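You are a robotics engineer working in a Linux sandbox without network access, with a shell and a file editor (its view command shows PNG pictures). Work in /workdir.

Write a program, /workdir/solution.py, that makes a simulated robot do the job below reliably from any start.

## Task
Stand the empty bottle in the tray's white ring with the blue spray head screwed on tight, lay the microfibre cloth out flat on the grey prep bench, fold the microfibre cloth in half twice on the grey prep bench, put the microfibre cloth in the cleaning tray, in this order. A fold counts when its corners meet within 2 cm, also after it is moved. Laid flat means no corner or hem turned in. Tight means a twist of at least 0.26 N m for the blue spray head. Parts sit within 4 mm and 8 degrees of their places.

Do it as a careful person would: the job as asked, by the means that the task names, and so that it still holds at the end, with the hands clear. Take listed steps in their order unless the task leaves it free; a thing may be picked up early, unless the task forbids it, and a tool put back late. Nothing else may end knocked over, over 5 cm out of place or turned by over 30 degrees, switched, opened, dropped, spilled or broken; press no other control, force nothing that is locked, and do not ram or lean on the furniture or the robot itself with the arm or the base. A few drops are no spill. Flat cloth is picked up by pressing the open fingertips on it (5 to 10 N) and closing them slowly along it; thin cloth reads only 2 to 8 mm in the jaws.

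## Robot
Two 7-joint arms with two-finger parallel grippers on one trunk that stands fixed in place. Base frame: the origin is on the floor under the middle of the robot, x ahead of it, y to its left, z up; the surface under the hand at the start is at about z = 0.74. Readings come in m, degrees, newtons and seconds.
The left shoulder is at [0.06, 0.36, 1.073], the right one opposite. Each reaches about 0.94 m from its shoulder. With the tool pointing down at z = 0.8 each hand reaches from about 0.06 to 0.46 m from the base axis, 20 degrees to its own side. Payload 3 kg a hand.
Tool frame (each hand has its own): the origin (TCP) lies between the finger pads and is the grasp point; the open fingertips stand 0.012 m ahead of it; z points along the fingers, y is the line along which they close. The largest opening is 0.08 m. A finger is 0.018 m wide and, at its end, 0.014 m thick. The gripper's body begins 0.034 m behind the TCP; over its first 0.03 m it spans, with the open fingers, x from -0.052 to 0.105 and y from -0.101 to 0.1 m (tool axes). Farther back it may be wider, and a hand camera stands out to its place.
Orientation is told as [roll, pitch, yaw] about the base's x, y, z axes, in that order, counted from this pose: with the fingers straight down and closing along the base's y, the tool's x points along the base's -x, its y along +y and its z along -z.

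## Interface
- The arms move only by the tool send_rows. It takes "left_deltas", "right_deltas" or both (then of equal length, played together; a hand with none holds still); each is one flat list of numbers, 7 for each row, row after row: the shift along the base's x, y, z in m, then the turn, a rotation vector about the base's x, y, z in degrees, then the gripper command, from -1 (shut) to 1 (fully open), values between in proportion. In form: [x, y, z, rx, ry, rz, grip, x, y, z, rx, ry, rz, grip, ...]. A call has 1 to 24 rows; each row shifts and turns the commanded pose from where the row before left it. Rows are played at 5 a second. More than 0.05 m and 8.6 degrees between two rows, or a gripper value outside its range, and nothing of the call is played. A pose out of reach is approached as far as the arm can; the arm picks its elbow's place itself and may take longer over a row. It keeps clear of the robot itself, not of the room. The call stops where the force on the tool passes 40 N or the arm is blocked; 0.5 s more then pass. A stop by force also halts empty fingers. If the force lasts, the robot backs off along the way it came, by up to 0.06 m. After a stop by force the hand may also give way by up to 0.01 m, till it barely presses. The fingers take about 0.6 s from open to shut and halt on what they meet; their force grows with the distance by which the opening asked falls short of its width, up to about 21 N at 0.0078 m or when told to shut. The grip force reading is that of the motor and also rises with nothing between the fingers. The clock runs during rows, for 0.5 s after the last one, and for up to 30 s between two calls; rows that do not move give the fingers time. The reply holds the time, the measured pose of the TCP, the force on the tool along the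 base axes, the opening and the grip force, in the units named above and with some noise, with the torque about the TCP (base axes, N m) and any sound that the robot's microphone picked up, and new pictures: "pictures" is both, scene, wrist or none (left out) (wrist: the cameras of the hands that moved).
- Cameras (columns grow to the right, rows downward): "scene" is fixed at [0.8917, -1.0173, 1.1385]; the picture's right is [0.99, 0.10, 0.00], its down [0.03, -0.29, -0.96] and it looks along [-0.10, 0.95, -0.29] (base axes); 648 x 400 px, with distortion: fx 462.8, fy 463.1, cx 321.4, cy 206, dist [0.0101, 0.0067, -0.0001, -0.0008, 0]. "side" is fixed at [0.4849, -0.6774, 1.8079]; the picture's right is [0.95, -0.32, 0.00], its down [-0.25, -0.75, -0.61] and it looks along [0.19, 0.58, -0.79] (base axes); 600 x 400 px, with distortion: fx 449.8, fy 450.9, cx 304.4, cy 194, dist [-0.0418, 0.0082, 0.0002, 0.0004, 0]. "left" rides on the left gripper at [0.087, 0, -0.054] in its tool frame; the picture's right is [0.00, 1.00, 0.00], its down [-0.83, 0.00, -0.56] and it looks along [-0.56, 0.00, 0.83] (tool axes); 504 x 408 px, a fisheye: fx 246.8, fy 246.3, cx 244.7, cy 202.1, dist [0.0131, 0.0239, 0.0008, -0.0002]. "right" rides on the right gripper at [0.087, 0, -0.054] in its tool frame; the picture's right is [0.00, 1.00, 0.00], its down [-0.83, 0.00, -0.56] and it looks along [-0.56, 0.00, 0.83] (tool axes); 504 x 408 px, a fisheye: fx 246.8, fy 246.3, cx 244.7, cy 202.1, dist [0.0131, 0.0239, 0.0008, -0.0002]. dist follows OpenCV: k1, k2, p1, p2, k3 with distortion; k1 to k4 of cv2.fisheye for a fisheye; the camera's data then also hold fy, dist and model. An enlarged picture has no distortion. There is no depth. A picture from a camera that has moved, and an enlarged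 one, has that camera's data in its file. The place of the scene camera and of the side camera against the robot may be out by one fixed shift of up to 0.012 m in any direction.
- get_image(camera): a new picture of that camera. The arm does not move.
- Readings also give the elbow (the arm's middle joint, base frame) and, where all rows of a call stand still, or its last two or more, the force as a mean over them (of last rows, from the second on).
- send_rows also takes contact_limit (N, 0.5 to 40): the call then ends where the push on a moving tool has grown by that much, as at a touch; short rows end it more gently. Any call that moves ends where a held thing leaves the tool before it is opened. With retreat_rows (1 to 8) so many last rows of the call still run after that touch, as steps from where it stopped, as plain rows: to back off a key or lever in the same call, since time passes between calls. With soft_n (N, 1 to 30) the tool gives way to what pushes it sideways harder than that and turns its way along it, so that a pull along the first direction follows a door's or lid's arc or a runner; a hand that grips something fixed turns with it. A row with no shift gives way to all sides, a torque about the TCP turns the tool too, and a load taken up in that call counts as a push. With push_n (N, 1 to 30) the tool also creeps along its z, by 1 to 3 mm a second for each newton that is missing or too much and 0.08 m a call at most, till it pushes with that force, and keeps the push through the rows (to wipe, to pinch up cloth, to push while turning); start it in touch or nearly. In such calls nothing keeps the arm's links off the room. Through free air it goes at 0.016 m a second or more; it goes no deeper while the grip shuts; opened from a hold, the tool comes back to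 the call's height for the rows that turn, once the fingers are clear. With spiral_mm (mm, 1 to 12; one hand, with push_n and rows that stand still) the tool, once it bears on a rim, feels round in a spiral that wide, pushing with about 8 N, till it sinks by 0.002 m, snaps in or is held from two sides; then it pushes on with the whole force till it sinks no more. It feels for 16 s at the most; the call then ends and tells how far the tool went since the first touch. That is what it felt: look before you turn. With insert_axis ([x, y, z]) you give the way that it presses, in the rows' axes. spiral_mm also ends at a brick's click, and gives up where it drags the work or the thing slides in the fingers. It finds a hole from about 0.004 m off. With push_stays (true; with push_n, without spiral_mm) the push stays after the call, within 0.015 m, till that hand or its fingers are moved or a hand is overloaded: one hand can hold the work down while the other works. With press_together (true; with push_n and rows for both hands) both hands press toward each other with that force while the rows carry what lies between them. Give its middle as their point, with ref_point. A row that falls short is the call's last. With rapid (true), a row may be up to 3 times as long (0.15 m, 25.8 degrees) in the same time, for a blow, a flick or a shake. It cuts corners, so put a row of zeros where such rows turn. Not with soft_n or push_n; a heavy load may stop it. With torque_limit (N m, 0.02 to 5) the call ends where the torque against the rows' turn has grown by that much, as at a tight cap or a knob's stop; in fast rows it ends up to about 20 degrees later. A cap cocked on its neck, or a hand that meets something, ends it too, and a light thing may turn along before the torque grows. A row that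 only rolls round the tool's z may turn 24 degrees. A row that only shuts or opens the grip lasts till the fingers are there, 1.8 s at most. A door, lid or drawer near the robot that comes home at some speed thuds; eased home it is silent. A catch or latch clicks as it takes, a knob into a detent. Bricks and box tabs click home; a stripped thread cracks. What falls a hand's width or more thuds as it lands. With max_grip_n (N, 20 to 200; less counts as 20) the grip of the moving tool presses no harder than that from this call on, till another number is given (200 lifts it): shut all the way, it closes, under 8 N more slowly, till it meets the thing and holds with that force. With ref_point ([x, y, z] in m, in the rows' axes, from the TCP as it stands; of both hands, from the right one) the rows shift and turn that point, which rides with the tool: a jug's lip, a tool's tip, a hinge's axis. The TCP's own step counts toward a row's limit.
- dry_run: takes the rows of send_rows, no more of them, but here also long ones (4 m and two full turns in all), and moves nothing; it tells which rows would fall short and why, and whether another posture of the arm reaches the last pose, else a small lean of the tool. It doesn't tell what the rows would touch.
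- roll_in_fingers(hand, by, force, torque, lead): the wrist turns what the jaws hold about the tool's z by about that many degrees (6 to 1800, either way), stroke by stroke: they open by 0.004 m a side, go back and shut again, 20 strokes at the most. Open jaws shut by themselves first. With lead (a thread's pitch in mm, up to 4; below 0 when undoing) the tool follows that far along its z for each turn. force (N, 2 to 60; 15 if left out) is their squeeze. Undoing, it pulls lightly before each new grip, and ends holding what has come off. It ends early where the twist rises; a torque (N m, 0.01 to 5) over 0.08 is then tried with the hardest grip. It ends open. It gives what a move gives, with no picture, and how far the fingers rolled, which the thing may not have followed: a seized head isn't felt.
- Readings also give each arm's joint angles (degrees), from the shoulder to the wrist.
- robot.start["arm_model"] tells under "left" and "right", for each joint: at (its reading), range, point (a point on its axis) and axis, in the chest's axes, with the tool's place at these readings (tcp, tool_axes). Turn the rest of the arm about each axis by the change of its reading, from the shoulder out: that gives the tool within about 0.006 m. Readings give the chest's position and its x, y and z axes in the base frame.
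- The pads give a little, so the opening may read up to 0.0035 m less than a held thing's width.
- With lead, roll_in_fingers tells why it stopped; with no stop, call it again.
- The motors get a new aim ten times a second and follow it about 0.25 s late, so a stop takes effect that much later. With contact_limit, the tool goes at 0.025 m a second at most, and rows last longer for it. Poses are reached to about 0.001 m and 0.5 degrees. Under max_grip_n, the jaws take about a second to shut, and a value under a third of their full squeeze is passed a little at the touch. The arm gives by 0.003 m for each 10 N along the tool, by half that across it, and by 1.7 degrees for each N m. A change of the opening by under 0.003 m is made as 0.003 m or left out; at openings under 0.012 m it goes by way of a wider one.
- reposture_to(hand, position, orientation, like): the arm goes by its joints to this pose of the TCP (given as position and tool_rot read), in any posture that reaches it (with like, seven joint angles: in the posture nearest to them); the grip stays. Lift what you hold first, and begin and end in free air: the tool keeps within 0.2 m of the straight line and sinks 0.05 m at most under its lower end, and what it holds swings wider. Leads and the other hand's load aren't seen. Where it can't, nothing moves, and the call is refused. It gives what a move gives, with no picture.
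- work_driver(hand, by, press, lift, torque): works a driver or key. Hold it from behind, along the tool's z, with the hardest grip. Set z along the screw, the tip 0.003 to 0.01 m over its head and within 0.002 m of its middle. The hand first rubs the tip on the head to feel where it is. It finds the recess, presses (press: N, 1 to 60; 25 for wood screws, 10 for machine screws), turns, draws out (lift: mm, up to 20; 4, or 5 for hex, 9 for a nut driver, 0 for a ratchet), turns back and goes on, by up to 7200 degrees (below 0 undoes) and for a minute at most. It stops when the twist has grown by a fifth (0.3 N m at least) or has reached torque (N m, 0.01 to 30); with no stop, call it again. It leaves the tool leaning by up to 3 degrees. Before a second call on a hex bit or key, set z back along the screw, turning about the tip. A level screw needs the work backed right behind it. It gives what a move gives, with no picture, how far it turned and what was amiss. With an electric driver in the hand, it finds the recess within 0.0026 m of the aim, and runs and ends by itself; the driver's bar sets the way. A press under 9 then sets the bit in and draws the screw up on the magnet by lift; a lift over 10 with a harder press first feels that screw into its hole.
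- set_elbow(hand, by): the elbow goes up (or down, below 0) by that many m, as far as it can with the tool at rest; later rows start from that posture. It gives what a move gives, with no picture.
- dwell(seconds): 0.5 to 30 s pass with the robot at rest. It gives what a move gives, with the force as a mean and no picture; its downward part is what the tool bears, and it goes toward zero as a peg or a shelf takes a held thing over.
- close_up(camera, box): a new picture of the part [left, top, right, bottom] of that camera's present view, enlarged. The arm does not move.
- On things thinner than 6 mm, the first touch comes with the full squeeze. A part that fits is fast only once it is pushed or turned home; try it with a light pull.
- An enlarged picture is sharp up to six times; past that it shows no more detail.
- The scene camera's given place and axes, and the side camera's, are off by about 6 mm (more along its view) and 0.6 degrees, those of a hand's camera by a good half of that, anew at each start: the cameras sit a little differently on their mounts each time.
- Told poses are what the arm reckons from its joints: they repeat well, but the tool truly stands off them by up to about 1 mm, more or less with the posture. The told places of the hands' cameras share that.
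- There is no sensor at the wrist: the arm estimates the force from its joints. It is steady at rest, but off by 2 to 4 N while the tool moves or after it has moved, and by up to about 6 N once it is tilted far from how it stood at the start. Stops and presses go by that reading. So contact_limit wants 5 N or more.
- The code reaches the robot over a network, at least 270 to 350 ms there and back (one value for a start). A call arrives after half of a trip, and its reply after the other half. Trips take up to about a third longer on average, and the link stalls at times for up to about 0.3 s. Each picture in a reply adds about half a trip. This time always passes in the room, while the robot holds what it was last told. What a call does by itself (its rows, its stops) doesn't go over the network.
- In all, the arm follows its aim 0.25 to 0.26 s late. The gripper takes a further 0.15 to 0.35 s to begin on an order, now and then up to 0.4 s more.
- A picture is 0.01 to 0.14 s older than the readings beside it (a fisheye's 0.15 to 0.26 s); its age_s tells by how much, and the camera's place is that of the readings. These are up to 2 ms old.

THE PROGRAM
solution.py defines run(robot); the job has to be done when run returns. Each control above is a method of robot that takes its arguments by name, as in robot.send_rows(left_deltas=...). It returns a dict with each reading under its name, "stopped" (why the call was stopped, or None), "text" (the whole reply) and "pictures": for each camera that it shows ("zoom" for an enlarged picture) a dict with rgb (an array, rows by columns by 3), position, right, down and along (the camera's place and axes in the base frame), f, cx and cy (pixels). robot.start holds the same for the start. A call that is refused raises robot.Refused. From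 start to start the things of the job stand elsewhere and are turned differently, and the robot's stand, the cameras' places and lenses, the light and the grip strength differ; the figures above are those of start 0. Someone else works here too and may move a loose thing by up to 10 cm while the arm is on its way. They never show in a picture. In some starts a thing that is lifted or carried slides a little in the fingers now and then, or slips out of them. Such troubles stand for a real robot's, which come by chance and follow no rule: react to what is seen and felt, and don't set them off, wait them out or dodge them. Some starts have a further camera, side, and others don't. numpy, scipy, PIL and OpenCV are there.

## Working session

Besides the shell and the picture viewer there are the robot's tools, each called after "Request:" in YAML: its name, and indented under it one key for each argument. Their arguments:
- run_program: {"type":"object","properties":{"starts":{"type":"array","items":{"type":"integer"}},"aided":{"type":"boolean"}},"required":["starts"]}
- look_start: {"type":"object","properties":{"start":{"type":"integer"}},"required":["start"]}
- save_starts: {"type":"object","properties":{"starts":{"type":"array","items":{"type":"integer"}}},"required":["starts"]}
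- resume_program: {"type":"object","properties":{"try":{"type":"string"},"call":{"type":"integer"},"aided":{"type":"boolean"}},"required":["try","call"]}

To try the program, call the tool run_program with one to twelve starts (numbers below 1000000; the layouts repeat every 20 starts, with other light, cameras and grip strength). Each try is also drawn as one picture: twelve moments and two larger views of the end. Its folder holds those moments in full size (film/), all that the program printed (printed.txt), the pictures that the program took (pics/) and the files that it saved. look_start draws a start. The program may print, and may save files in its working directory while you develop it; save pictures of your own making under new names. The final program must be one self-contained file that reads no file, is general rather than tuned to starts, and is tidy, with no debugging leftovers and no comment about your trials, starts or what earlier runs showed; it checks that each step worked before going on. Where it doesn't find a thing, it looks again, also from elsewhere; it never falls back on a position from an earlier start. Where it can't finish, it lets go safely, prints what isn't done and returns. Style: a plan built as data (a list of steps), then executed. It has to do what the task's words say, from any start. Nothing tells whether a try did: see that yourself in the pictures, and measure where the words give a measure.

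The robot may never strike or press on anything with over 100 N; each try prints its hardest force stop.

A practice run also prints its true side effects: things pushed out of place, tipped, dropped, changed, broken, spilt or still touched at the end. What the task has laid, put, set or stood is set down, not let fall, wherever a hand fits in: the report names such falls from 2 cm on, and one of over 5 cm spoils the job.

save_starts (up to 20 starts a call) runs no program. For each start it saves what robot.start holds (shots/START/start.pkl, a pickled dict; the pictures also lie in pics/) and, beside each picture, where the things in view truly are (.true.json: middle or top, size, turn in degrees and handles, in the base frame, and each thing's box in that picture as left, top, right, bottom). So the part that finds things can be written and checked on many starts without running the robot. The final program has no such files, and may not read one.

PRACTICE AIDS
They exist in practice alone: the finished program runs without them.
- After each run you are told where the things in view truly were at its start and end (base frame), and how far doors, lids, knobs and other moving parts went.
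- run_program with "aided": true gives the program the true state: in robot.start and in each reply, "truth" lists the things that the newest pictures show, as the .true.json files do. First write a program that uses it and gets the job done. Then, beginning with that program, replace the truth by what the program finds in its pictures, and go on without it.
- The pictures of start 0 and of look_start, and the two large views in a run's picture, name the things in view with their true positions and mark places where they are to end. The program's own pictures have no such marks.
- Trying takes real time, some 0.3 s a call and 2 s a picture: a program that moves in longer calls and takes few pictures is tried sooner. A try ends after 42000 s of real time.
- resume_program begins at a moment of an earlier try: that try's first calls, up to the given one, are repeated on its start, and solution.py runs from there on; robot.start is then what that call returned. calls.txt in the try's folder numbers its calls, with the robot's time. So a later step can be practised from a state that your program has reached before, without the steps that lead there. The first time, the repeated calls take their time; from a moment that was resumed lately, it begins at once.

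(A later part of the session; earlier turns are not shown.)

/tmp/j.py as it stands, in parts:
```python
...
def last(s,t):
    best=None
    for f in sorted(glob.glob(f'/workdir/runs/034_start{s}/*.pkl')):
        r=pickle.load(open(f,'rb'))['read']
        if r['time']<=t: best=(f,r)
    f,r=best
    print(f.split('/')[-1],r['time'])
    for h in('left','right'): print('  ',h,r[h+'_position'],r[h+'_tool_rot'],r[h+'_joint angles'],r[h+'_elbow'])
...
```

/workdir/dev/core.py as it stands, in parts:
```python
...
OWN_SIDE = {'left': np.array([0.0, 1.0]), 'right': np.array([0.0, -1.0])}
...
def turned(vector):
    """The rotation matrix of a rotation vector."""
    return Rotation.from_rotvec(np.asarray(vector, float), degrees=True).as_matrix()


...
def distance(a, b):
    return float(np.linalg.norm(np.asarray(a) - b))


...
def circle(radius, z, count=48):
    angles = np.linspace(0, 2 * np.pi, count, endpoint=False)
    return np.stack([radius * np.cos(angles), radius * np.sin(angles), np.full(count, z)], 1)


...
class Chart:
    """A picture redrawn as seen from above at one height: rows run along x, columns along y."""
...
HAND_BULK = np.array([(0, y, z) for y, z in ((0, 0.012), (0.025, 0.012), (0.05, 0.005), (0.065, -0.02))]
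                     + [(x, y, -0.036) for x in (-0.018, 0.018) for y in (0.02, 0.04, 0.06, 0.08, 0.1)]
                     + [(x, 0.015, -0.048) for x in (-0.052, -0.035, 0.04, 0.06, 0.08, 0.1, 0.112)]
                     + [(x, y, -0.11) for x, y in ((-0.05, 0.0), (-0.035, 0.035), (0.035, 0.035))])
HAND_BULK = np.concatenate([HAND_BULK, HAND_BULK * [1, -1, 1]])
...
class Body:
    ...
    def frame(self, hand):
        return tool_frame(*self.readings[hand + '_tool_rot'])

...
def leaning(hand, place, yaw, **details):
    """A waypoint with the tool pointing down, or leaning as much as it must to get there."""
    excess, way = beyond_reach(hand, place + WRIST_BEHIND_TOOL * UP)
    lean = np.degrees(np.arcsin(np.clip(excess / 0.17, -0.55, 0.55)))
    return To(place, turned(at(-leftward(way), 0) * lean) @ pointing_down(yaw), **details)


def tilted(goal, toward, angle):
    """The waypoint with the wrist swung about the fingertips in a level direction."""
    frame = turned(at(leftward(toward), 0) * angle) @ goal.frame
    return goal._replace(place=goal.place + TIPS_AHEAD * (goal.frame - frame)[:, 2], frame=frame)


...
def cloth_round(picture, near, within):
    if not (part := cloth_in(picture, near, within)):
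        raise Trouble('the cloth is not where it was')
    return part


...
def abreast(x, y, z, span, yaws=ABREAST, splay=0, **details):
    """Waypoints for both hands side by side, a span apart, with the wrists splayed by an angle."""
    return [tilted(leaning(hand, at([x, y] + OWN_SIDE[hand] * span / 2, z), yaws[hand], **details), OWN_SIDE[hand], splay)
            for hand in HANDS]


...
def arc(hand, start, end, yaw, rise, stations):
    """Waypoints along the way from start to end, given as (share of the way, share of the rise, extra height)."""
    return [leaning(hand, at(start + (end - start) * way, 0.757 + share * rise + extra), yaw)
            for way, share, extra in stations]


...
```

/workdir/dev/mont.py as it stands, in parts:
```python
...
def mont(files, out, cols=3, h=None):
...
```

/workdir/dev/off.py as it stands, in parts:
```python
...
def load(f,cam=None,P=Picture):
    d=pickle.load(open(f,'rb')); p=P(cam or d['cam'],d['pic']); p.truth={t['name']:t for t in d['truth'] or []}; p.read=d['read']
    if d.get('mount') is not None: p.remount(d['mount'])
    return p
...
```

```bash
cd /workdir; grep -h -A3 "== fold the cloth in half$" runs/034_start175/log.txt | head -3 | cut -c1-200; grep -h "near the other\|would meet" runs/03[0-4]_start*/log.txt | sed -E 's/ \([-0-9 ]+\) \([-0-9 ]+\) \([-0-9 ]+\) \([-0-9 ]+\) [0-9.]+ top[0-9]+//' | cut -c1-260 | grep -v '^!!' | head -40
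```

```text
== fold the cloth in half
335 travel_alone/go L(393 253 867) y-92 w79.7 R(382 58 868) y87 w79.9 (704 5 3) (372 28 7) (385 282 8) (718 255 2) 1.0 top9
335 PIC 061_pinch_cloth left
528 pinch_cloth/travel_alone L(369 287 887) y-90 w80.1 R(364 128 868) y90 w80.1 left hand out of reach, approached as far as the arm can: row 16 (row 16: the arm would meet the robot's body; short by 0.02 m and 0.0 degrees)
532 pinch_cloth/close_on_cloth L(365 289 822) y-89 w40.0 R(366 125 798) y90 w40.0 left hand out of reach, approached as far as the arm can: row 3 (row 3: the arm would meet the other arm; short by 0.024 m and 0.0 degrees)
553 pinch_cloth/close_on_cloth L(370 278 837) y-89 w44.0 R(368 135 827) y90 w44.0 left hand out of reach, approached as far as the arm can: row 2 (row 2: the arm would meet the other arm; short by 0.011 m and 0.0 degrees)
522 pinch_cloth/travel_alone L(376 263 907) y-91 w79.6 R(363 124 911) y87 w80.0 left hand out of reach, approached as far as the arm can: row 15 (row 15: the arm would meet the robot's body; short by 0.008 m and 0.0 degrees)
523 pinch_cloth/travel_alone L(351 271 907) y-92 w79.6 R(354 106 870) y87 w80.0 left hand out of reach, approached as far as the arm can: row 3 (row 3: the arm would meet the robot's body; short by 0.037 m and 0.0 degrees)
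525 pinch_cloth/travel_alone L(351 271 907) y-92 w79.6 R(342 90 870) y87 w80.0 left hand out of reach, approached as far as the arm can: row 2 (row 2: the arm would meet the robot's body; short by 0.02 m and 0.0 degrees)
268 see_cloth/travel_alone L(337 -56 1021) y-90 w79.9 R(411 -317 1078) y38 w79.9 left hand out of reach, approached as far as the arm can: row 8 (row 8: the arm would meet the other arm; short by 0.02 m and 1.0 degrees)
272 see_cloth/travel_alone L(337 -96 1031) y-90 w79.9 R(410 -362 1080) y29 w79.9 left hand out of reach, approached as far as the arm can: row 1 (row 1: the arm would meet the other arm; short by 0.021 m and 0.0 degrees)
273 see_cloth/travel_alone L(337 -97 1031) y-90 w79.9 R(410 -362 1080) y29 w79.9 left hand out of reach, approached as far as the arm can: row 1 (row 1: the arm would meet the other arm; short by 0.026 m and 0.0 degrees)
274 see_cloth/travel_alone L(337 -97 1031) y-90 w79.9 R(410 -362 1080) y29 w79.9 left hand out of reach, approached as far as the arm can: row 1 (row 1: the arm would meet the other arm; short by 0.026 m and 0.0 degrees)
512 let_go L(508 -101 1021) y-44 w79.9 R(340 -225 927) y0 w49.9 right hand out of reach, approached as far as the arm can: row 11 (row 11: the arm would meet the other arm; short by 0.013 m and 0.0 degrees)
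519 see_cloth/travel_alone L(455 -110 1024) y-61 w79.9 R(372 -275 1079) y11 w79.7 left hand out of reach, approached as far as the arm can: row 7 (row 7: the arm would meet the other arm; short by 0.02 m and 6.0 degrees) stops so far: 1, the hardest at 51 N st
551 pinch_cloth/travel_alone L(449 -72 1018) y-39 w79.9 R(379 -362 773) y0 w2.4 left hand out of reach, approached as far as the arm can: row 3 (row 3: the arm would meet the other arm; short by 0.011 m and 8.0 degrees)
552 pinch_cloth/travel_alone L(449 -72 1018) y-40 w79.9 R(379 -362 773) y0 w2.4 left hand out of reach, approached as far as the arm can: row 2 (row 2: the arm would meet the other arm; short by 0.019 m and 13.0 degrees)
554 pinch_cloth/travel_alone L(449 -72 1018) y-40 w79.9 R(379 -362 773) y0 w2.4 left hand out of reach, approached as far as the arm can: row 2 (row 2: the arm would meet the other arm; short by 0.021 m and 13.0 degrees)
552 pinch_cloth/close_on_cloth L(374 340 831) y-91 w43.9 R(373 202 827) y89 w43.5 left hand out of reach, approached as far as the arm can: row 2 (row 2: the arm would meet the other arm; short by 0.004 m and 0.0 degrees)
1159 pinch_cloth/travel_alone L(370 -21 1023) y-5 w79.8 R(380 -368 772) y0 w3.4 left hand out of reach, approached as far as the arm can: row 5 (row 5: the arm would meet the other arm; short by 0.042 m and 7.0 degrees) stops so far: 3, the hardest at 52 N
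1160 pinch_cloth/travel_alone L(370 -21 1022) y-5 w79.8 R(379 -369 773) y0 w3.4 left hand out of reach, approached as far as the arm can: row 2 (row 2: the arm would meet the other arm; short by 0.032 m and 4.0 degrees) stops so far: 3, the hardest at 52 N
1161 pinch_cloth/travel_alone L(369 -21 1022) y-5 w79.8 R(379 -368 773) y0 w3.4 left hand out of reach, approached as far as the arm can: row 2 (row 2: the arm would meet the other arm; short by 0.041 m and 4.0 degrees) stops so far: 3, the hardest at 52 N
1166 let_go L(369 -21 1022) y-5 w79.8 R(380 -369 868) y0 w49.6 right hand out of reach, approached as far as the arm can: row 9 (row 9: the arm would meet the other arm; short by 0.019 m and 0.0 degrees) stops so far: 3, the hardest at 52 N
1169 see_cloth/travel_alone L(369 -20 1036) y-5 w79.8 R(380 -369 868) y0 w49.6 right hand out of reach, approached as far as the arm can: row 1 (row 1: the arm would meet the other arm; short by 0.039 m and 0.0 degrees) stops so far: 3, the hardest at 52 N
303 let_go L(540 339 759) y59 w8.4 R(420 143 969) y59 w49.7 right hand out of reach, approached as far as the arm can: row 14 (row 14: the arm would meet the other arm; short by 0.027 m and 0.0 degrees)
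336 let_go L(531 345 758) y57 w7.0 R(412 160 857) y57 w50.4 right hand out of reach, approached as far as the arm can: row 9 (row 9: the arm would meet the other arm; short by 0.003 m and 0.0 degrees)
369 let_go L(527 356 758) y57 w7.7 R(403 172 852) y56 w50.0 right hand out of reach, approached as far as the arm can: row 9 (row 9: the arm would meet the other arm; short by 0.009 m and 0.0 degrees)
392 let_go L(516 359 758) y55 w43.4 R(392 179 805) y55 w50.0 right hand out of reach, approached as far as the arm can: row 7 (row 7: the arm would meet the other arm; short by 0.008 m and 0.0 degrees) stops so far: 1, the hardest at 44 N
423 let_go L(521 359 758) y55 w3.8 R(392 178 863) y55 w50.0 right hand out of reach, approached as far as the arm can: row 10 (row 10: the arm would meet the other arm; short by 0.025 m and 0.0 degrees) stops so far: 1, the hardest at 44 N
325 travel_alone/go L(491 51 1020) y-49 w80.0 R(348 -94 1078) y169 w80.0 right hand out of reach, approached as far as the arm can: row 3 (row 3: the arm would meet the other arm; short by 0.008 m and 4.0 degrees)
391 travel_alone/go L(491 50 1020) y-49 w80.0 R(347 -93 1077) y169 w79.8 right hand out of reach, approached as far as the arm can: row 3 (row 3: the arm would meet the other arm; short by 0.008 m and 4.0 degrees)
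400 travel_alone/go L(491 40 1021) y-49 w80.1 R(347 -104 1077) y169 w79.9 right hand out of reach, approached as far as the arm can: row 3 (row 3: the arm would meet the other arm; short by 0.008 m and 4.0 degrees)
315 lay_flat/open_out L(475 13 812) y-91 w3.2 R(350 -123 808) y0 w2.0 right hand out of reach, approached as far as the arm can: row 2 (row 2: the arm would meet the other arm; short by 0.009 m and 0.0 degrees)
316 let_go/lower_cloth L(476 13 791) y-91 w3.2 R(351 -122 779) y0 w2.0 left hand out of reach, approached as far as the arm can: row 1 (row 1: the arm would meet the other arm; short by 0.009 m and 1.0 degrees)
323 travel_alone/go L(476 14 1024) y-91 w50.2 R(350 -123 1052) y0 w50.2 right hand out of reach, approached as far as the arm can: row 2 (row 2: the arm would meet the other arm; short by 0.027 m and 0.0 degrees)
325 travel_alone/go L(475 14 1023) y-91 w50.2 R(349 -122 1065) y0 w80.0 right hand out of reach, approached as far as the arm can: row 1 (row 1: the arm would meet the other arm; short by 0.015 m and 0.0 degrees)
327 travel_alone/go L(475 14 1023) y-91 w50.2 R(350 -122 1065) y0 w80.0 right hand out of reach, approached as far as the arm can: row 1 (row 1: the arm would meet the other arm; short by 0.015 m and 0.0 degrees)
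328 travel_alone/go L(476 14 1023) y-91 w50.2 R(350 -122 1065) y0 w80.0 right hand out of reach, approached as far as the arm can: row 1 (row 1: the arm would meet the other arm; short by 0.015 m and 0.0 degrees)
332 travel_alone/go L(476 14 1023) y-91 w50.2 R(350 -122 1065) y0 w80.0 right hand out of reach, approached as far as the arm can: row 1 (row 1: the arm would meet the other arm; short by 0.015 m and 0.0 degrees)
333 travel_alone/go L(476 14 1023) y-91 w50.2 R(350 -122 1065) y0 w80.0 right hand out of reach, approached as far as the arm can: row 1 (row 1: the arm would meet the other arm; short by 0.015 m and 0.0 degrees)
334 travel_alone/go L(475 14 1023) y-91 w50.2 R(350 -122 1065) y0 w80.0 right hand out of reach, approached as far as the arm can: row 1 (row 1: the arm would meet the other arm; short by 0.015 m and 0.0 degrees)
335 travel_alone/go L(476 14 1023) y-91 w50.2 R(350 -122 1065) y0 w80.0 right hand out of reach, approached as far as the arm can: row 1 (row 1: the arm would meet the other arm; short by 0.015 m and 0.0 degrees)
338 travel_alone/go L(476 14 1023) y-91 w50.2 R(350 -122 1065) y0 w80.0 right hand out of reach, approached as far as the arm can: row 1 (row 1: the arm would meet the other arm; short by 0.015 m and 0.0 degrees)
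```

```bash
cd /workdir; grep -H "at its end" runs/03[1-4]_start*/log.txt | sed -E 's/runs.(0[0-9]+)_start([0-9]+).log.txt:([0-9]+) ([a-z_/]+) .*(left|right) hand out of reach.*(joint [0-9]) at its end.*/\1 \2 \4 \5 \6/' | sort | uniq -c | cut -c1-150; cat > /tmp/j2.py <<'E'
import pickle,glob,sys,numpy as np
for d in sorted(glob.glob('/workdir/runs/034_start*')):
    out={'left':'','right':''}
    for f in sorted(glob.glob(d+'/*.pkl')):
        r=pickle.load(open(f,'rb'))['read']
        for h in out:
            j=r[h+'_joint angles']; m=max(abs(j[0]),abs(j[2])); out[h]+= '.' if m<80 else ('o' if m<125 else ('x' if m<150 else 'X'))
    print(d[-3:],'L',out['left'][20:]); print('    R',out['right'][20:])
E
python /tmp/j2.py
```

```text
      1 032 150 go left joint 3
      4 034 172 check_fold/go left joint 1
      2 034 172 let_go left joint 1
      2 034 172 travel_alone/go left joint 1
      4 034 178 check_fold/go left joint 1
      2 034 178 let_go left joint 1
      2 034 178 travel_alone/go left joint 1
168 L ..................................xxx...............................................xxx..............
    R ............................................................o................Xx.XX...................
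169 L .........................................................................................
    R ..................................xxxxoxXxx...XXoxxxxxxxxxxxXXXXXXXXXXXXXXXXx...oxxoxx...
170 L ..................................XXX....................................................
    R ..................................xxxxx.....xxxxxxxxxxxxxxxxXXXXXXXXXxx.x.o..o..oxxxxxxxx
171 L ...................................................................................................................
    R ...................................................................................................................
172 L .....................................................xxxxxxooXxxo.................
    R ..........................................oxXx.Xxxxxx............o.oxxxxxx........
173 L .............................................................................................
    R .......................................oxxxxxxxxxxxXXXXXXXXXXXXXx.xxo.oxoxx..................
174 L ..............................................................................................
    R .....................................................................oo.xx....................
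175 L ........................................................................................................
    R ......................................xxxxxxxxxxxxxxxxxXXXXXXXXXXx.x....o...............................
176 L .......................................................................................................
    R ....................................x.xxoxxxxxxxxxxxxxxXXxxxXXXXXXXXx..................................
177 L ......................................................................................
    R ...................................xxxxxxxxxxxxxXXXXXXXXXxx.o.xx..xx..xxxXx.o.Xx.Xx...
178 L ..................................XxxooXX.......................................Xxo.........
    R ............................................................................................
179 L .........................................oxx.......................................
    R ............................................xxx....................................
```

```bash
cd /workdir; cat dev/mont.py dev/off.py dev/fake.py; ls runs/034_start173 | tr '\n' ' ' | cut -c1-300; grep -l reposture runs/*/calls.txt | head
```

```text
import sys, cv2, numpy as np, os
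def mont(files, out, cols=3, h=None):
    ims = [(cv2.imread(f) if os.path.exists(f) else np.zeros((50,50,3),np.uint8)) if isinstance(f, str) else f for f in files]
    if h: ims = [cv2.resize(i, (int(i.shape[1]*h/i.shape[0]), h), interpolation=cv2.INTER_AREA if i.shape[0]>h else cv2.INTER_CUBIC) for i in ims]
    H = max(i.shape[0] for i in ims); W = max(i.shape[1] for i in ims)
    cols = min(cols, len(ims)); rows = -(-len(ims) // cols)
    M = np.zeros((rows*H, cols*W, 3), np.uint8)
    for k, (i, f) in enumerate(zip(ims, files)):
        r, c = divmod(k, cols); M[r*H:r*H+i.shape[0], c*W:c*W+i.shape[1]] = i
        if isinstance(f, str): cv2.putText(M, os.path.basename(f)[:-4], (c*W+4, r*H+14), 0, 0.45, (0,0,255), 1)
    cv2.imwrite(out, M)
if __name__ == '__main__':
    a = sys.argv[1:]; cols = 3; h = None
    while a[0].startswith('-'):
        if a[0] == '-c': cols = int(a[1])
        if a[0] == '-h': h = int(a[1])
        a = a[2:]
    mont(a, '/workdir/view/m.png', cols, h)
import sys; sys.path.insert(0,'/workdir/src'); sys.path.insert(0,'/workdir/dev')
from core import *
import pickle, glob, os
from mont import mont
np.set_printoptions(suppress=True, linewidth=200)
def load(f,cam=None,P=Picture):
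    d=pickle.load(open(f,'rb')); p=P(cam or d['cam'],d['pic']); p.truth={t['name']:t for t in d['truth'] or []}; p.read=d['read']
    if d.get('mount') is not None: p.remount(d['mount'])
    return p
ST=(2,3,15,16,17,18,19)
"""Kinematic stand-in with drawn pictures: runs the cloth part of solution.py to catch slips of the pen."""
import sys, pickle, traceback, os, numpy as np, cv2, importlib.util
os.makedirs('/tmp/fake_start%s' % sys.argv[1], exist_ok=True); os.chdir('/tmp/fake_start%s' % sys.argv[1]); open('log.txt', 'w')
spec = importlib.util.spec_from_file_location('sol', '/workdir/solution.py'); S = importlib.util.module_from_spec(spec); spec.loader.exec_module(S)
from scipy.spatial.transform import Rotation as Rot
st = pickle.load(open('/workdir/shots/0/start.pkl', 'rb'))
x0, by = [(0.22, 0.25), (0.37, 0.1), (0.27, 0.15), (0.32, 0.2)][int(sys.argv[1]) % 4]
TR = np.array([x0 + .205, by + .31]); RING = TR + [.108, .04]
def rect(x, y, d, b): return np.array([[x, y - b / 2], [x + d, y - b / 2], [x + d, y + b / 2], [x, y + b / 2]])
class R:
    class Refused(Exception): pass
    def __init__(s):
        s.start = st; s.r = {k: v for k, v in st.items() if k != 'pictures'}; s.r['stopped'] = None; s.r['text'] = ''
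        s.p = {h: np.array(st[h + '_position']) for h in S.HANDS}; s.f = {h: S.tool_frame(*st[h + '_tool_rot']) for h in S.HANDS}
        s.poly = np.array([[x0 + .05, by - .36], [x0 + .2, by - .33], [x0 + .21, by - .24], [x0 + .07, by - .2]])
    def reply(s):
        for h in S.HANDS:
            s.r[h + '_position'] = s.p[h].tolist(); s.r[h + '_tool_rot'] = Rot.from_matrix(s.f[h] @ np.diag([-1., 1, -1])).as_euler('xyz', degrees=True).tolist()
            s.r[h + '_elbow'] = np.array([*S.SHOULDER[h], 1.4])
        s.r['truth'] = [dict(name='microfibre cloth', own_corners=[[*c, .745] for c in s.poly[:4]], lies_open=1, top_z=.75)]
        return dict(s.r)
    def send_rows(s, left_deltas=None, right_deltas=None, **o):
        for h, d in (('left', left_deltas), ('right', right_deltas)):
            for row in np.reshape(d or [], (-1, 7)):
                k = 3 if o.get('rapid') else 1; assert np.linalg.norm(row[:3]) <= .05 * k and np.linalg.norm(row[3:6]) <= 8.6 * k and abs(row[6]) <= 1, row
                s.p[h] = s.p[h] + row[:3]; s.f[h] = S.turned(row[3:6]) @ s.f[h]; s.r[h + '_width'] = max(.003, (row[6] + 1) * .04)
                assert s.p[h][2] > 0.75, s.p[h]
        s.r['time'] += len(left_deltas or right_deltas) / 35 + .9
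        n = [f.name for f in traceback.extract_stack()]; l, r = s.p['left'][:2], s.p['right'][:2]
        if n[-2] != 'move' and 'move' not in n: return s.reply()
        if 'travel' in n: pass
        elif 'trail_from_right_hand' in n: s.poly = r + np.array([[0, -.02], [.08, .17], [0.0, .385], [-.07, .2]])
        elif 'lay_doubled' in n: u = S.unit(l - r); v = -S.leftward(u); s.poly = np.array([r - .015 * u, r + .14 * u + .17 * v, (l + r) / 2 + .14 * v, l - .14 * u + .17 * v, l + .015 * u])
        elif 'lay_down' in n and 'release_cloth' in n: s.poly = rect(l[0] - .31, (l[1] + r[1]) / 2, .333, .254)
        elif 'fold_once' in n and 'release_cloth' in n: s.poly = rect(s.poly[1][0] - .17, s.poly[:, 1].mean(), .17, .254)
        elif 'lift_left_end' in n and s.p['left'][2] > .84 and np.ptp(s.poly[:, 1]) > .2: s.poly = rect(s.poly[0][0], s.poly[0][1] + .068, .17, .136)
        elif 'slide_beside_tray' in n: s.poly = rect(l[0] - .085, l[1] + .015, .17, .136)
        elif 'draw_into_tray' in n and 'release_cloth' in n: s.poly = rect(TR[0] - .107, TR[1], .175, .14)
        elif 'fetch_cloth' in n and 'release_cloth' in n: s.poly = rect(l[0] - .05, l[1] + .05, .1, .16)
        return s.reply()
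    def set_elbow(s, **k): return s.reply()
    def pic(s, camera):
        d = dict(st['pictures'][camera])
        if camera in S.HANDS:
            f = s.f[camera]; d['position'] = s.p[camera] + f @ S.CAMERA_ON_TOOL
            d['right'], d['down'], d['along'] = f @ [0, 1, 0], f @ S.unit([-.83, 0, -.56]), f @ S.unit([-.56, 0, .83])
        return d
    def draw(s, d, camera):
        p = S.Picture(camera, d); im = np.full(d['rgb'].shape, 150, np.uint8)
        def fill(poly, z, c):
            pts = np.concatenate([np.linspace(a, b, 20) for a, b in zip(poly, np.roll(poly, -1, 0))]); cv2.fillPoly(im, [(p.pixels(np.c_[pts, np.full(len(pts), z)]) * 16).clip(-1e6, 1e6).astype(np.int32)], c, cv2.LINE_AA, 4)
        fill(rect(TR[0] - .15, TR[1], .3, .22), .766, (20, 20, 20)); fill(s.poly, .743, (200, 150, 0)); fill(rect(RING[0] - .02, RING[1], .04, .02), .932, (30, 80, 200))
        d['rgb'] = im; return d
    def get_image(s, camera): return dict(s.reply(), pictures={camera: s.draw(s.pic(camera), camera)})
    def close_up(s, camera, box):
        d = s.pic(camera); p = S.Picture(camera, d); c = np.array([box[0] + box[2], box[1] + box[3]]) / 2; al = p.rays(c); ri = S.unit(np.cross(p.axes[1], al))
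        d.update(along=al, right=ri, down=np.cross(al, ri), f=d['f'] * 500 / (box[2] - box[0]), cx=250, cy=250, model=None, dist=None, rgb=np.zeros((500, 500, 3), np.uint8)); d['fy'] = d['f']
        return dict(s.reply(), pictures={'zoom': s.draw(d, camera)})
def ready(job):
    job.edge, job.tray, job.ring, job.stand = x0, S.Tray(TR, np.array([1., 0]), 1), RING, np.array([x0 + .34, by - .27]); job.body.shelf = x0 + .455
    job.body.posts.update(stand=S.Post(job.stand, .012, .892), bottle=S.Post(RING, .04, .945))
S.PLAN[:6] = [S.Step('ready', ready, ready, 1)]
r = R(); S.run(r); print('t', r.r['time'])
001_search.jpg 001_search.pkl 002_search.jpg 002_search.pkl 003_search.jpg 003_search.pkl 004_search.jpg 004_search.pkl 005_see_tray.jpg 005_see_tray.pkl 006_sight_ring.jpg 006_sight_ring.pkl 007_sight_ring.jpg 007_sight_ring.pkl 008_sight_ring.jpg 008_sight_ring.pkl 009_sight_ring.jpg 009_sight_rin
```

```bash
cd /workdir; cat > /tmp/nc.py <<'E'
import sys; sys.path.insert(0,'/workdir/dev')
from off import *
ims=[]
for s,n in ((173,'096'),(173,'105'),(176,'054'),(178,'106'),(179,'088'),(179,'095')):
    f=glob.glob(f'/workdir/runs/034_start{s}/{n}_*.pkl')[0]; p=load(f)
    lines=open(f'/workdir/runs/034_start{s}/log.txt').read().split('\n')
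    i=[k for k,l in enumerate(lines) if f'PIC {n}_' in l][0]
    l=[x for x in lines[:i] if 'lay_doubled' in x][-1]
    import re
    L,R=[np.array(list(map(int,m.split()))[:2])/1000 for m in re.findall(r'[LR]\(([-0-9 ]+)\)',l)]
    spot=(L+R)/2+[.1,-.04]; c=cloth_round(p,spot,.3)
    ch=Chart(p,spot-.3,spot+.3,.743,.001); im=np.clip(ch.rgb,0,255).astype(np.uint8)[:,:,::-1].copy()
    def px(q): return tuple(int(v) for v in ((np.array(q[:2])-ch.low)/.001)[::-1])
    for t in c.tips: cv2.circle(im,px(t.place),4,(255,0,0),-1)
    for q in p.truth['microfibre cloth']['own_corners']: cv2.circle(im,px(q),7,(0,0,255),1)
    for q in (L,R): cv2.circle(im,px(q),4,(0,255,0),-1)
    ims.append(im[::-1,::-1][100:500].copy())
    print(s,n,L,R,[(tuple((t.place*1000).astype(int).tolist()),int(t.wide_angle),int(1000*distance(t.place,L)),int(1000*distance(t.place,R))) for t in c.tips], p.truth['steel stand']['centre'] if 'steel stand' in p.truth else '')
mont(ims,'/workdir/view/m.png',3)
E
python /tmp/nc.py
```

```text
173 096 [0.44  0.243] [ 0.348 -0.136] [((394, 199), 62, 63, 338), ((459, 256), 33, 23, 407), ((339, -123), 100, 379, 14), ((303, -58), 123, 331, 89), ((539, -11), 138, 273, 227), ((518, -50), 143, 303, 190), ((471, 240), 89, 31, 396)] [0.591, -0.135, 0.816]
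173 105 [0.44  0.244] [ 0.347 -0.137] [((391, 206), 46, 61, 346), ((458, 254), 32, 21, 407), ((339, -133), 93, 390, 8), ((544, 5), 134, 260, 243), ((514, -54), 146, 307, 186), ((470, 238), 86, 30, 395), ((317, -68), 145, 335, 74)] [0.591, -0.135, 0.816]
176 054 [0.44 0.31] [ 0.348 -0.07 ] [((459, 289), 31, 28, 375), ((347, -75), 47, 397, 6), ((410, 243), 97, 73, 319), ((498, 225), 127, 102, 330), ((365, 176), 133, 153, 246), ((336, -59), 81, 383, 16), ((431, 37), 149, 273, 135)] [0.576, -0.07, 0.816]
178 106 [0.419 0.26 ] [ 0.311 -0.108] [((438, 250), 48, 21, 379), ((370, 211), 78, 69, 324), ((509, 166), 95, 130, 338), ((417, 38), 107, 222, 180), ((302, -70), 85, 351, 38), ((266, -29), 122, 327, 90), ((318, -59), 112, 335, 48), ((283, -61), 103, 349, 53), ((453, 237), 94, 41, 373)] [0.545, -0.115, 0.816]
179 088 [0.429 0.36 ] [0.354 0.048] [((391, 317), 54, 57, 271), ((449, 354), 62, 21, 320), ((383, -1), 100, 363, 57), ((565, 278), 95, 159, 312), ((328, 39), 107, 336, 27)] [0.571, 0.024, 0.816]
179 095 [0.436 0.392] [0.344 0.014] [((395, 387), 21, 41, 376), ((459, 398), 26, 23, 400), ((329, 18), 92, 389, 15), ((522, 98), 124, 306, 196), ((313, 82), 140, 333, 74)] [0.571, 0.024, 0.816]
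```

View /workdir/view/m.png

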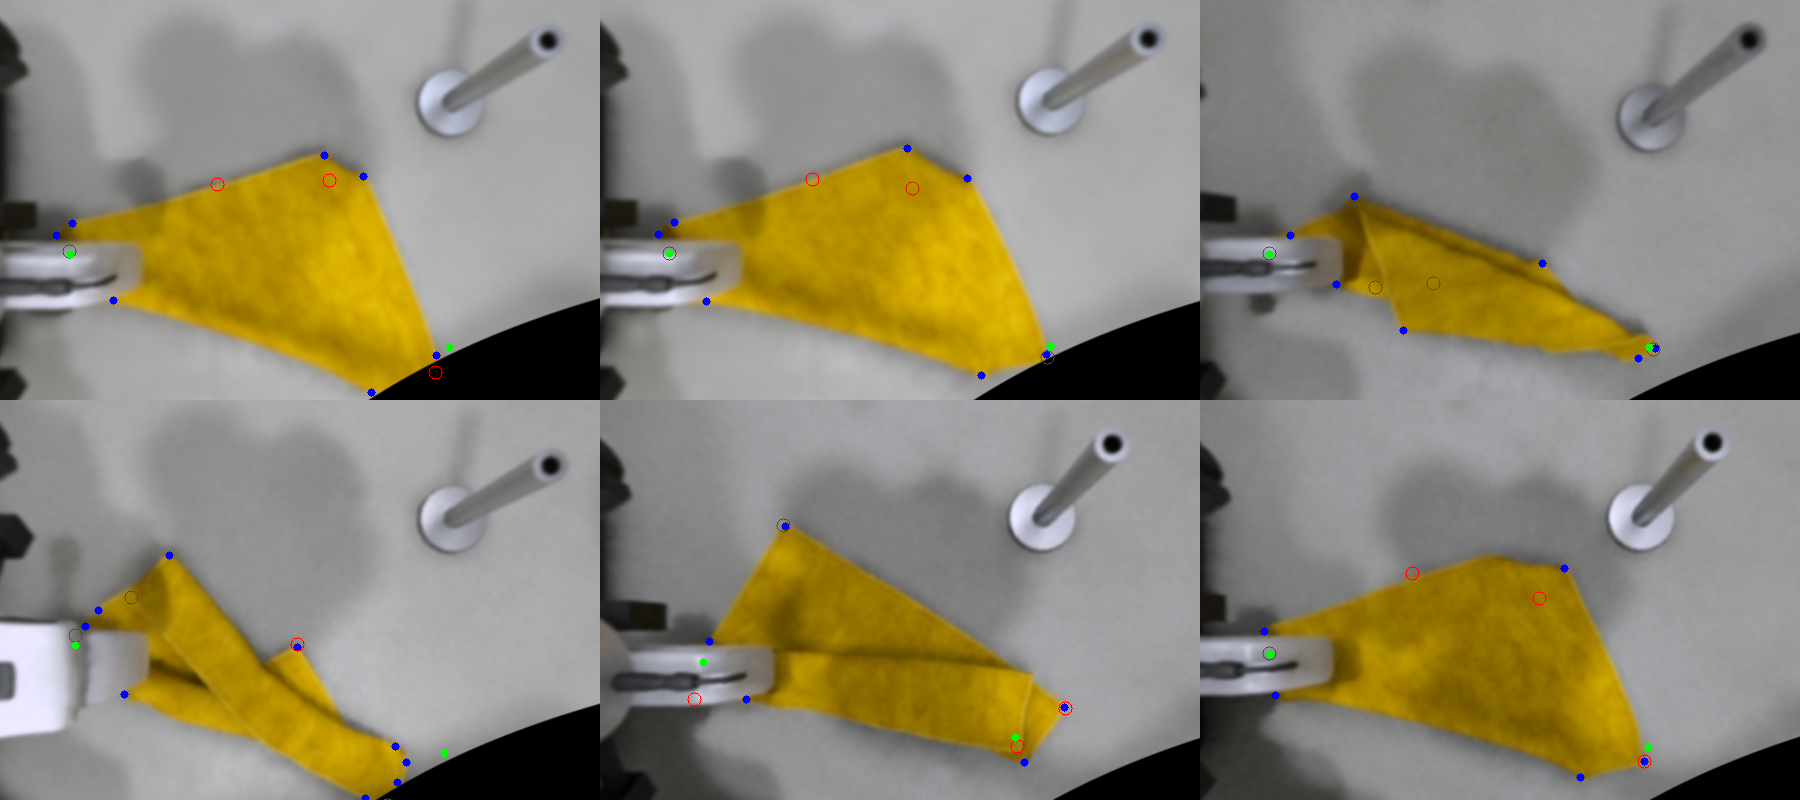

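```bash
cd /workdir; cat > /tmp/g.py <<'E'
import sys; sys.path.insert(0,'/workdir/dev')
from off import *
for s in (174,179,169,171):
    T={}
    for f in sorted(glob.glob(f'/workdir/runs/034_start{s}/0[0-4]*.pkl')): T.update({t['name']:t for t in pickle.load(open(f,'rb'))['truth']})
    print(s,{k[:12]:np.round(T[k]['centre'][:2],3).tolist() for k in T if k in('steel stand','cleaning tray','empty spray bottle')})
    st=np.array(T['steel stand']['centre'][:2]); bo=np.array(T['empty spray bottle']['centre'][:2])
    def cl(g):
        P=HAND_BULK@g.frame.T+g.place
        return [round(1000*np.hypot(np.maximum(np.linalg.norm(P[:,:2]-p,axis=1)-r,0),np.maximum(P[:,2]-t,0)).min()) for p,r,t in((st,.012,.892),(bo,.04,.945))]
    if s==174:
        for x,z in((.55,.87),(.61,.81),(.68,.768)): print([cl(g) for g in abreast(x,.169,z,.222)])
    if s==179:
        for x,z in((.6,.86),(.66,.79),(.685,.767)): print(cl(leaning('left',np.array([x,.34,z]),-90)),cl(leaning('right',np.array([x,.145,z]),90)))
E
python /tmp/g.py; grep -B12 '^!!' runs/034_start179/log.txt | head -13 | cut -c1-200;  grep -B5 '^!!' runs/034_start174/log.txt | head -6 | cut -c1-200
```

```text
174 {'empty spray ': [0.532, 0.498], 'steel stand': [0.577, -0.073], 'cleaning tra': [0.424, 0.459]}
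[[290, 66], [28, 348]]
[[290, 83], [14, 353]]
[[302, 130], [78, 370]]
179 {'empty spray ': [0.582, 0.601], 'steel stand': [0.571, 0.024], 'cleaning tra': [0.475, 0.56]}
[253, 109] [17, 364]
[262, 122] [60, 371]
[270, 133] [81, 378]
169 {'empty spray ': [0.532, 0.45], 'steel stand': [0.522, -0.126], 'cleaning tra': [0.425, 0.41]}
171 {'empty spray ': [0.533, 0.449], 'steel stand': [0.577, -0.166], 'cleaning tra': [0.425, 0.41]}
== fold the cloth in half
291 travel_alone/go L(372 345 870) y-87 w80.0 R(382 153 868) y92 w80.0 (372 119 2) (706 140 2) (696 385 2) (363 375 2) 1.0 top10
291 PIC 056_pinch_cloth left
   > corner_in (363 375)
291 PIC 057_pinch_cloth right
   > corner_in (375 119)
295 pinch_cloth/close_on_cloth L(371 347 758) y-87 w40.0 R(381 149 756) y92 w40.0 (372 119 2) (706 140 2) (696 385 2) (363 375 2) 1.0 top10
304 pinch_cloth/close_on_cloth L(370 346 756) y-87 w6.1 R(381 150 754) y92 w3.3 (379 125 11) (690 128 2) (691 376 2) (364 374 4) 0.96 top19
306 fold_once L(513 352 884) y-87 w1.9 R(523 155 882) y92 w3.3 (521 130 138) (695 129 2) (689 377 2) (510 381 133) 0.6 top146
306 PIC 058_far_hem left
306 PIC 059_far_hem right
306 fold_once L(513 352 884) y-87 w1.9 R(523 155 882) y92 w3.3 (521 130 138) (695 129 2) (689 377 2) (510 381 133) 0.6 top145
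!! Trouble('a hand would strike the stand or the bottle')
300 pinch_cloth/close_on_cloth L(441 294 792) y-57 w1.8 R(546 118 758) y81 w4.0 (360 -94 11) (545 115 2) (442 290 43) (589 11 15) 0.57 top44
302 lay_flat/open_out L(418 275 998) y-89 w1.8 R(419 62 997) y89 w3.6 (401 -55 2) (421 60 241) (418 272 248) (502 31 210) 0.17 top255
304 open_out/lay_down L(319 274 1110) y-91 w1.8 R(320 63 1108) y89 w3.6 (292 48 84) (321 57 354) (316 275 360) (267 -15 292) 0.18 top366
305 open_out/lay_down L(319 280 1109) y-91 w1.8 R(320 58 1108) y89 w3.6 (277 3 89) (321 51 354) (315 280 360) (289 -35 296) 0.16 top366
305 open_out/lay_down L(319 280 1109) y-91 w1.8 R(320 58 1108) y89 w3.6 (277 3 89) (321 51 354) (315 280 360) (289 -35 296) 0.16 top366
!! Trouble('a hand would strike the stand or the bottle')
```

```bash
cd /workdir; cat > /tmp/mv.py <<'E'
import pickle,glob,numpy as np
rows=[]
for d in sorted(glob.glob('/workdir/runs/03[0-4]_start*')):
    first={};last={}
    for f in sorted(glob.glob(d+'/0[0-4]*.pkl')):
        for t in pickle.load(open(f,'rb'))['truth'] or []:
            first.setdefault(t['name'],t); last[t['name']]=t
    if 'steel stand' not in last: continue
    mv={k[:10]:round(1000*np.linalg.norm(np.array(first[k].get('centre',first[k].get('top')))[:2]-np.array(last[k].get('centre',last[k].get('top')))[:2])) for k in last if k not in('empty spray bottle','blue spray head','microfibre cloth')}
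    st=last['steel stand']['centre']; tr=last['cleaning tray']['centre']
    rows.append((round(1000*(tr[1]-.11-st[1])),d[-3:],round(st[0]*1000),round(1000*(tr[0]-.205)),last['cleaning tray']['yaw'],{k:v for k,v in mv.items() if v>4}))
for r in sorted(rows,key=lambda r:r[0]): 
    if r[0]<440 or r[5]: print(r)
print(len(rows), np.percentile([r[0] for r in rows],[0,25,50,75,100]))
E
python /tmp/mv.py; grep -B14 "== fold the cloth in half$" runs/034_start179/log.txt | head -15 | cut -c1-170
```

```text
(422, '174', 577, 219, -90.0, {'new spray ': 546})
(423, '134', 577, 220, -90.0, {'new spray ': 548})
(423, '154', 577, 220, -90.0, {'new spray ': 164})
(426, '129', 522, 220, -90.0, {})
(426, '139', 571, 270, -90.0, {'new spray ': 555})
(426, '149', 522, 220, -90.0, {'new spray ': 193})
(426, '159', 571, 270, -90.0, {'new spray ': 555})
(426, '169', 522, 220, -90.0, {'new spray ': 554})
(426, '179', 571, 270, -90.0, {'new spray ': 556})
(431, '122', 740, 370, -90.0, {'new spray ': 563})
(431, '142', 740, 370, -90.0, {'new spray ': 561})
(431, '162', 740, 370, -90.0, {'new spray ': 559})
(433, '123', 654, 320, -90.0, {'new spray ': 560})
(433, '143', 654, 318, -90.0, {'new spray ': 561})
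(433, '163', 654, 320, -90.0, {'new spray ': 561})
(435, '135', 588, 271, -90.0, {'new spray ': 559})
(435, '153', 591, 270, -90.0, {'new spray ': 182})
(435, '173', 591, 270, -90.0, {'new spray ': 564})
(435, '175', 588, 269, -90.0, {'new spray ': 559})
(436, '133', 591, 270, -90.0, {})
(440, '155', 589, 269, -91.0, {'new spray ': 64})
(444, '141', 670, 319, -90.0, {'new spray ': 571})
(449, '127', 673, 320, -90.0, {'new spray ': 580})
(453, '126', 587, 220, -90.0, {'new spray ': 584})
(453, '166', 587, 220, -90.0, {'new spray ': 588})
(453, '170', 580, 270, -90.0, {'new spray ': 581})
(454, '130', 580, 269, -90.0, {'new spray ': 580})
(459, '128', 543, 220, -90.0, {'new spray ': 585})
(459, '148', 543, 220, -90.0, {'new spray ': 13})
(459, '168', 542, 220, -90.0, {'new spray ': 584})
(460, '124', 631, 270, -90.0, {'new spray ': 586})
(460, '137', 540, 220, -90.0, {'new spray ': 585})
(460, '157', 540, 220, -90.0, {'new spray ': 586})
(460, '164', 631, 270, -90.0, {'new spray ': 586})
(460, '177', 540, 220, -90.0, {'new spray ': 586})
(464, '138', 545, 218, -90.0, {'new spray ': 589})
(465, '158', 545, 220, -90.0, {'new spray ': 139})
(465, '178', 545, 220, -90.0, {'new spray ': 591})
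(466, '131', 577, 221, -90.0, {'new spray ': 591})
(466, '171', 577, 220, -90.0, {'new spray ': 590})
(467, '140', 618, 320, -90.0, {'new spray ': 595})
(468, '120', 618, 320, -90.0, {'new spray ': 593})
(468, '160', 618, 321, -90.0, {'new spray ': 592})
(470, '136', 576, 220, -90.0, {'new spray ': 596})
(470, '156', 576, 220, -90.0, {'new spray ': 596})
(470, '176', 576, 220, -90.0, {'new spray ': 596})
(472, '132', 584, 220, -90.0, {'new spray ': 600})
(472, '172', 584, 220, -90.0, {'new spray ': 599})
(487, '125', 585, 219, -90.0, {'new spray ': 615})
(487, '165', 585, 220, -90.0, {'new spray ': 614})
59 [422. 434. 453. 465. 487.]
256 travel_alone/go L(435 398 793) y-55 w2.2 R(544 202 868) y77 w80.0 (327 0 13) (556 210 2) (435 396 44) (557 108 7) 0.59 top44
256 PIC 054_pinch_cloth right
   > corner_in (556 210)
259 pinch_cloth/close_on_cloth L(435 398 793) y-55 w2.2 R(544 213 760) y77 w43.9 (327 0 13) (556 210 2) (435 396 44) (557 108 7) 0.59 top44
263 pinch_cloth/close_on_cloth L(435 398 793) y-55 w2.2 R(544 215 757) y77 w3.3 (331 9 13) (543 216 5) (435 396 44) (567 103 7) 0.57 top44
265 lay_flat/open_out L(419 380 999) y-90 w2.2 R(420 162 996) y90 w3.3 (325 110 2) (421 165 245) (420 379 250) (368 265 6) 0.33 top260
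267 open_out/lay_down L(319 380 1109) y-89 w2.2 R(318 162 1109) y90 w3.3 (271 114 57) (319 161 357) (315 382 361) (274 365 52) 0.15 top371
268 open_out/lay_down L(319 383 1109) y-89 w2.2 R(318 158 1109) y90 w3.3 (282 115 55) (319 158 357) (315 385 361) (286 368 53) 0.14 top371
272 open_out/lay_down L(679 383 768) y-90 w2.2 R(679 159 767) y90 w3.2 (373 119 2) (682 160 16) (679 385 19) (363 375 2) 0.95 top31
280 lay_down/release_cloth L(680 386 877) y-90 w25.2 R(675 152 874) y90 w25.2 (372 119 2) (706 140 2) (696 385 2) (363 375 2) 1.0 top10
284 travel_alone/go L(535 204 1022) y-89 w80.0 R(430 -360 1078) y30 w80.0 (372 119 2) (706 140 2) (696 385 2) (363 375 2) 1.0 top10
284 PIC 055_see_cloth left
   > see_cloth d336 b256 s0.99 gaps(6 5 9 10) corners (365 374) (376 123) (692 384) (703 145)
## flat t284 1.0 (1, 2)
== fold the cloth in half
```

```bash
cd /workdir; cat > /tmp/g2.py <<'E'
import sys; sys.path.insert(0,'/workdir/dev')
from off import *
st=np.array([.571,.024])
def cl(pl,fr):
    P=HAND_BULK@fr.T+pl; d=np.hypot(np.maximum(np.linalg.norm(P[:,:2]-st,axis=1)-.012,0),np.maximum(P[:,2]-.892,0)); return round(1000*d.min()),HAND_BULK[d.argmin()]
for ye in (.135,.145,.155,.165):
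  for splay in (0,4):
    start=np.array([.381,ye+.005]); end=np.array([.69,ye])
    W=[tilted(w,OWN_SIDE['right'],splay) for w in arc('right',start,end,90,.127,((.5,1,0),(0.7, 0.8, 0), (0.92, 0, 0.035), (1, 0, 0.01)))]
    out=[]
    for a,b in zip(W,W[1:]):
        sw=Rotation.from_matrix(b.frame@a.frame.T).as_rotvec(degrees=True)
        for t in np.linspace(0,1,8): out.append(cl(a.place+(b.place-a.place)*t,turned(sw*t)@a.frame))
    print(ye,splay,min(out,key=lambda o:o[0]))
E
python /tmp/g2.py; python - <<'E'
import sys; sys.path.insert(0,'/workdir/dev')
from off import *
for f in ('058','059'):
    p=load(glob.glob(f'/workdir/runs/034_start179/{f}*.pkl')[0]); print(p.read['right_position'],p.read['right_tool_rot'])
E
grep -h "see_head\|note" runs/034_start179/log.txt | head -4
```

```text
0.135 0 (10, array([ 0.112,  0.015, -0.048]))
0.135 4 (7, array([ 0.112,  0.015, -0.048]))
0.145 0 (11, array([ 0.112,  0.015, -0.048]))
0.145 4 (7, array([ 0.112,  0.015, -0.048]))
0.155 0 (17, array([ 0.112,  0.015, -0.048]))
0.155 4 (10, array([ 0.112,  0.015, -0.048]))
0.165 0 (24, array([ 0.112,  0.015, -0.048]))
0.165 4 (18, array([ 0.112,  0.015, -0.048]))
[0.5232, 0.1546, 0.8817] [0.0, -0.4, 92.4]
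[0.5232, 0.1546, 0.8817] [0.0, -0.4, 92.4]
   > see_head [571.2  23.5 920.1] [ 0.   0.  59.2]
   > see_head [593.  144.2 927.9] [  0.    0.  265.2]
   > see_head [592.8 143.8 927.3] [  0.    0.  265.2]
   > see_head [581.7 600.5 932.2] [0.  0.  0.5]
```

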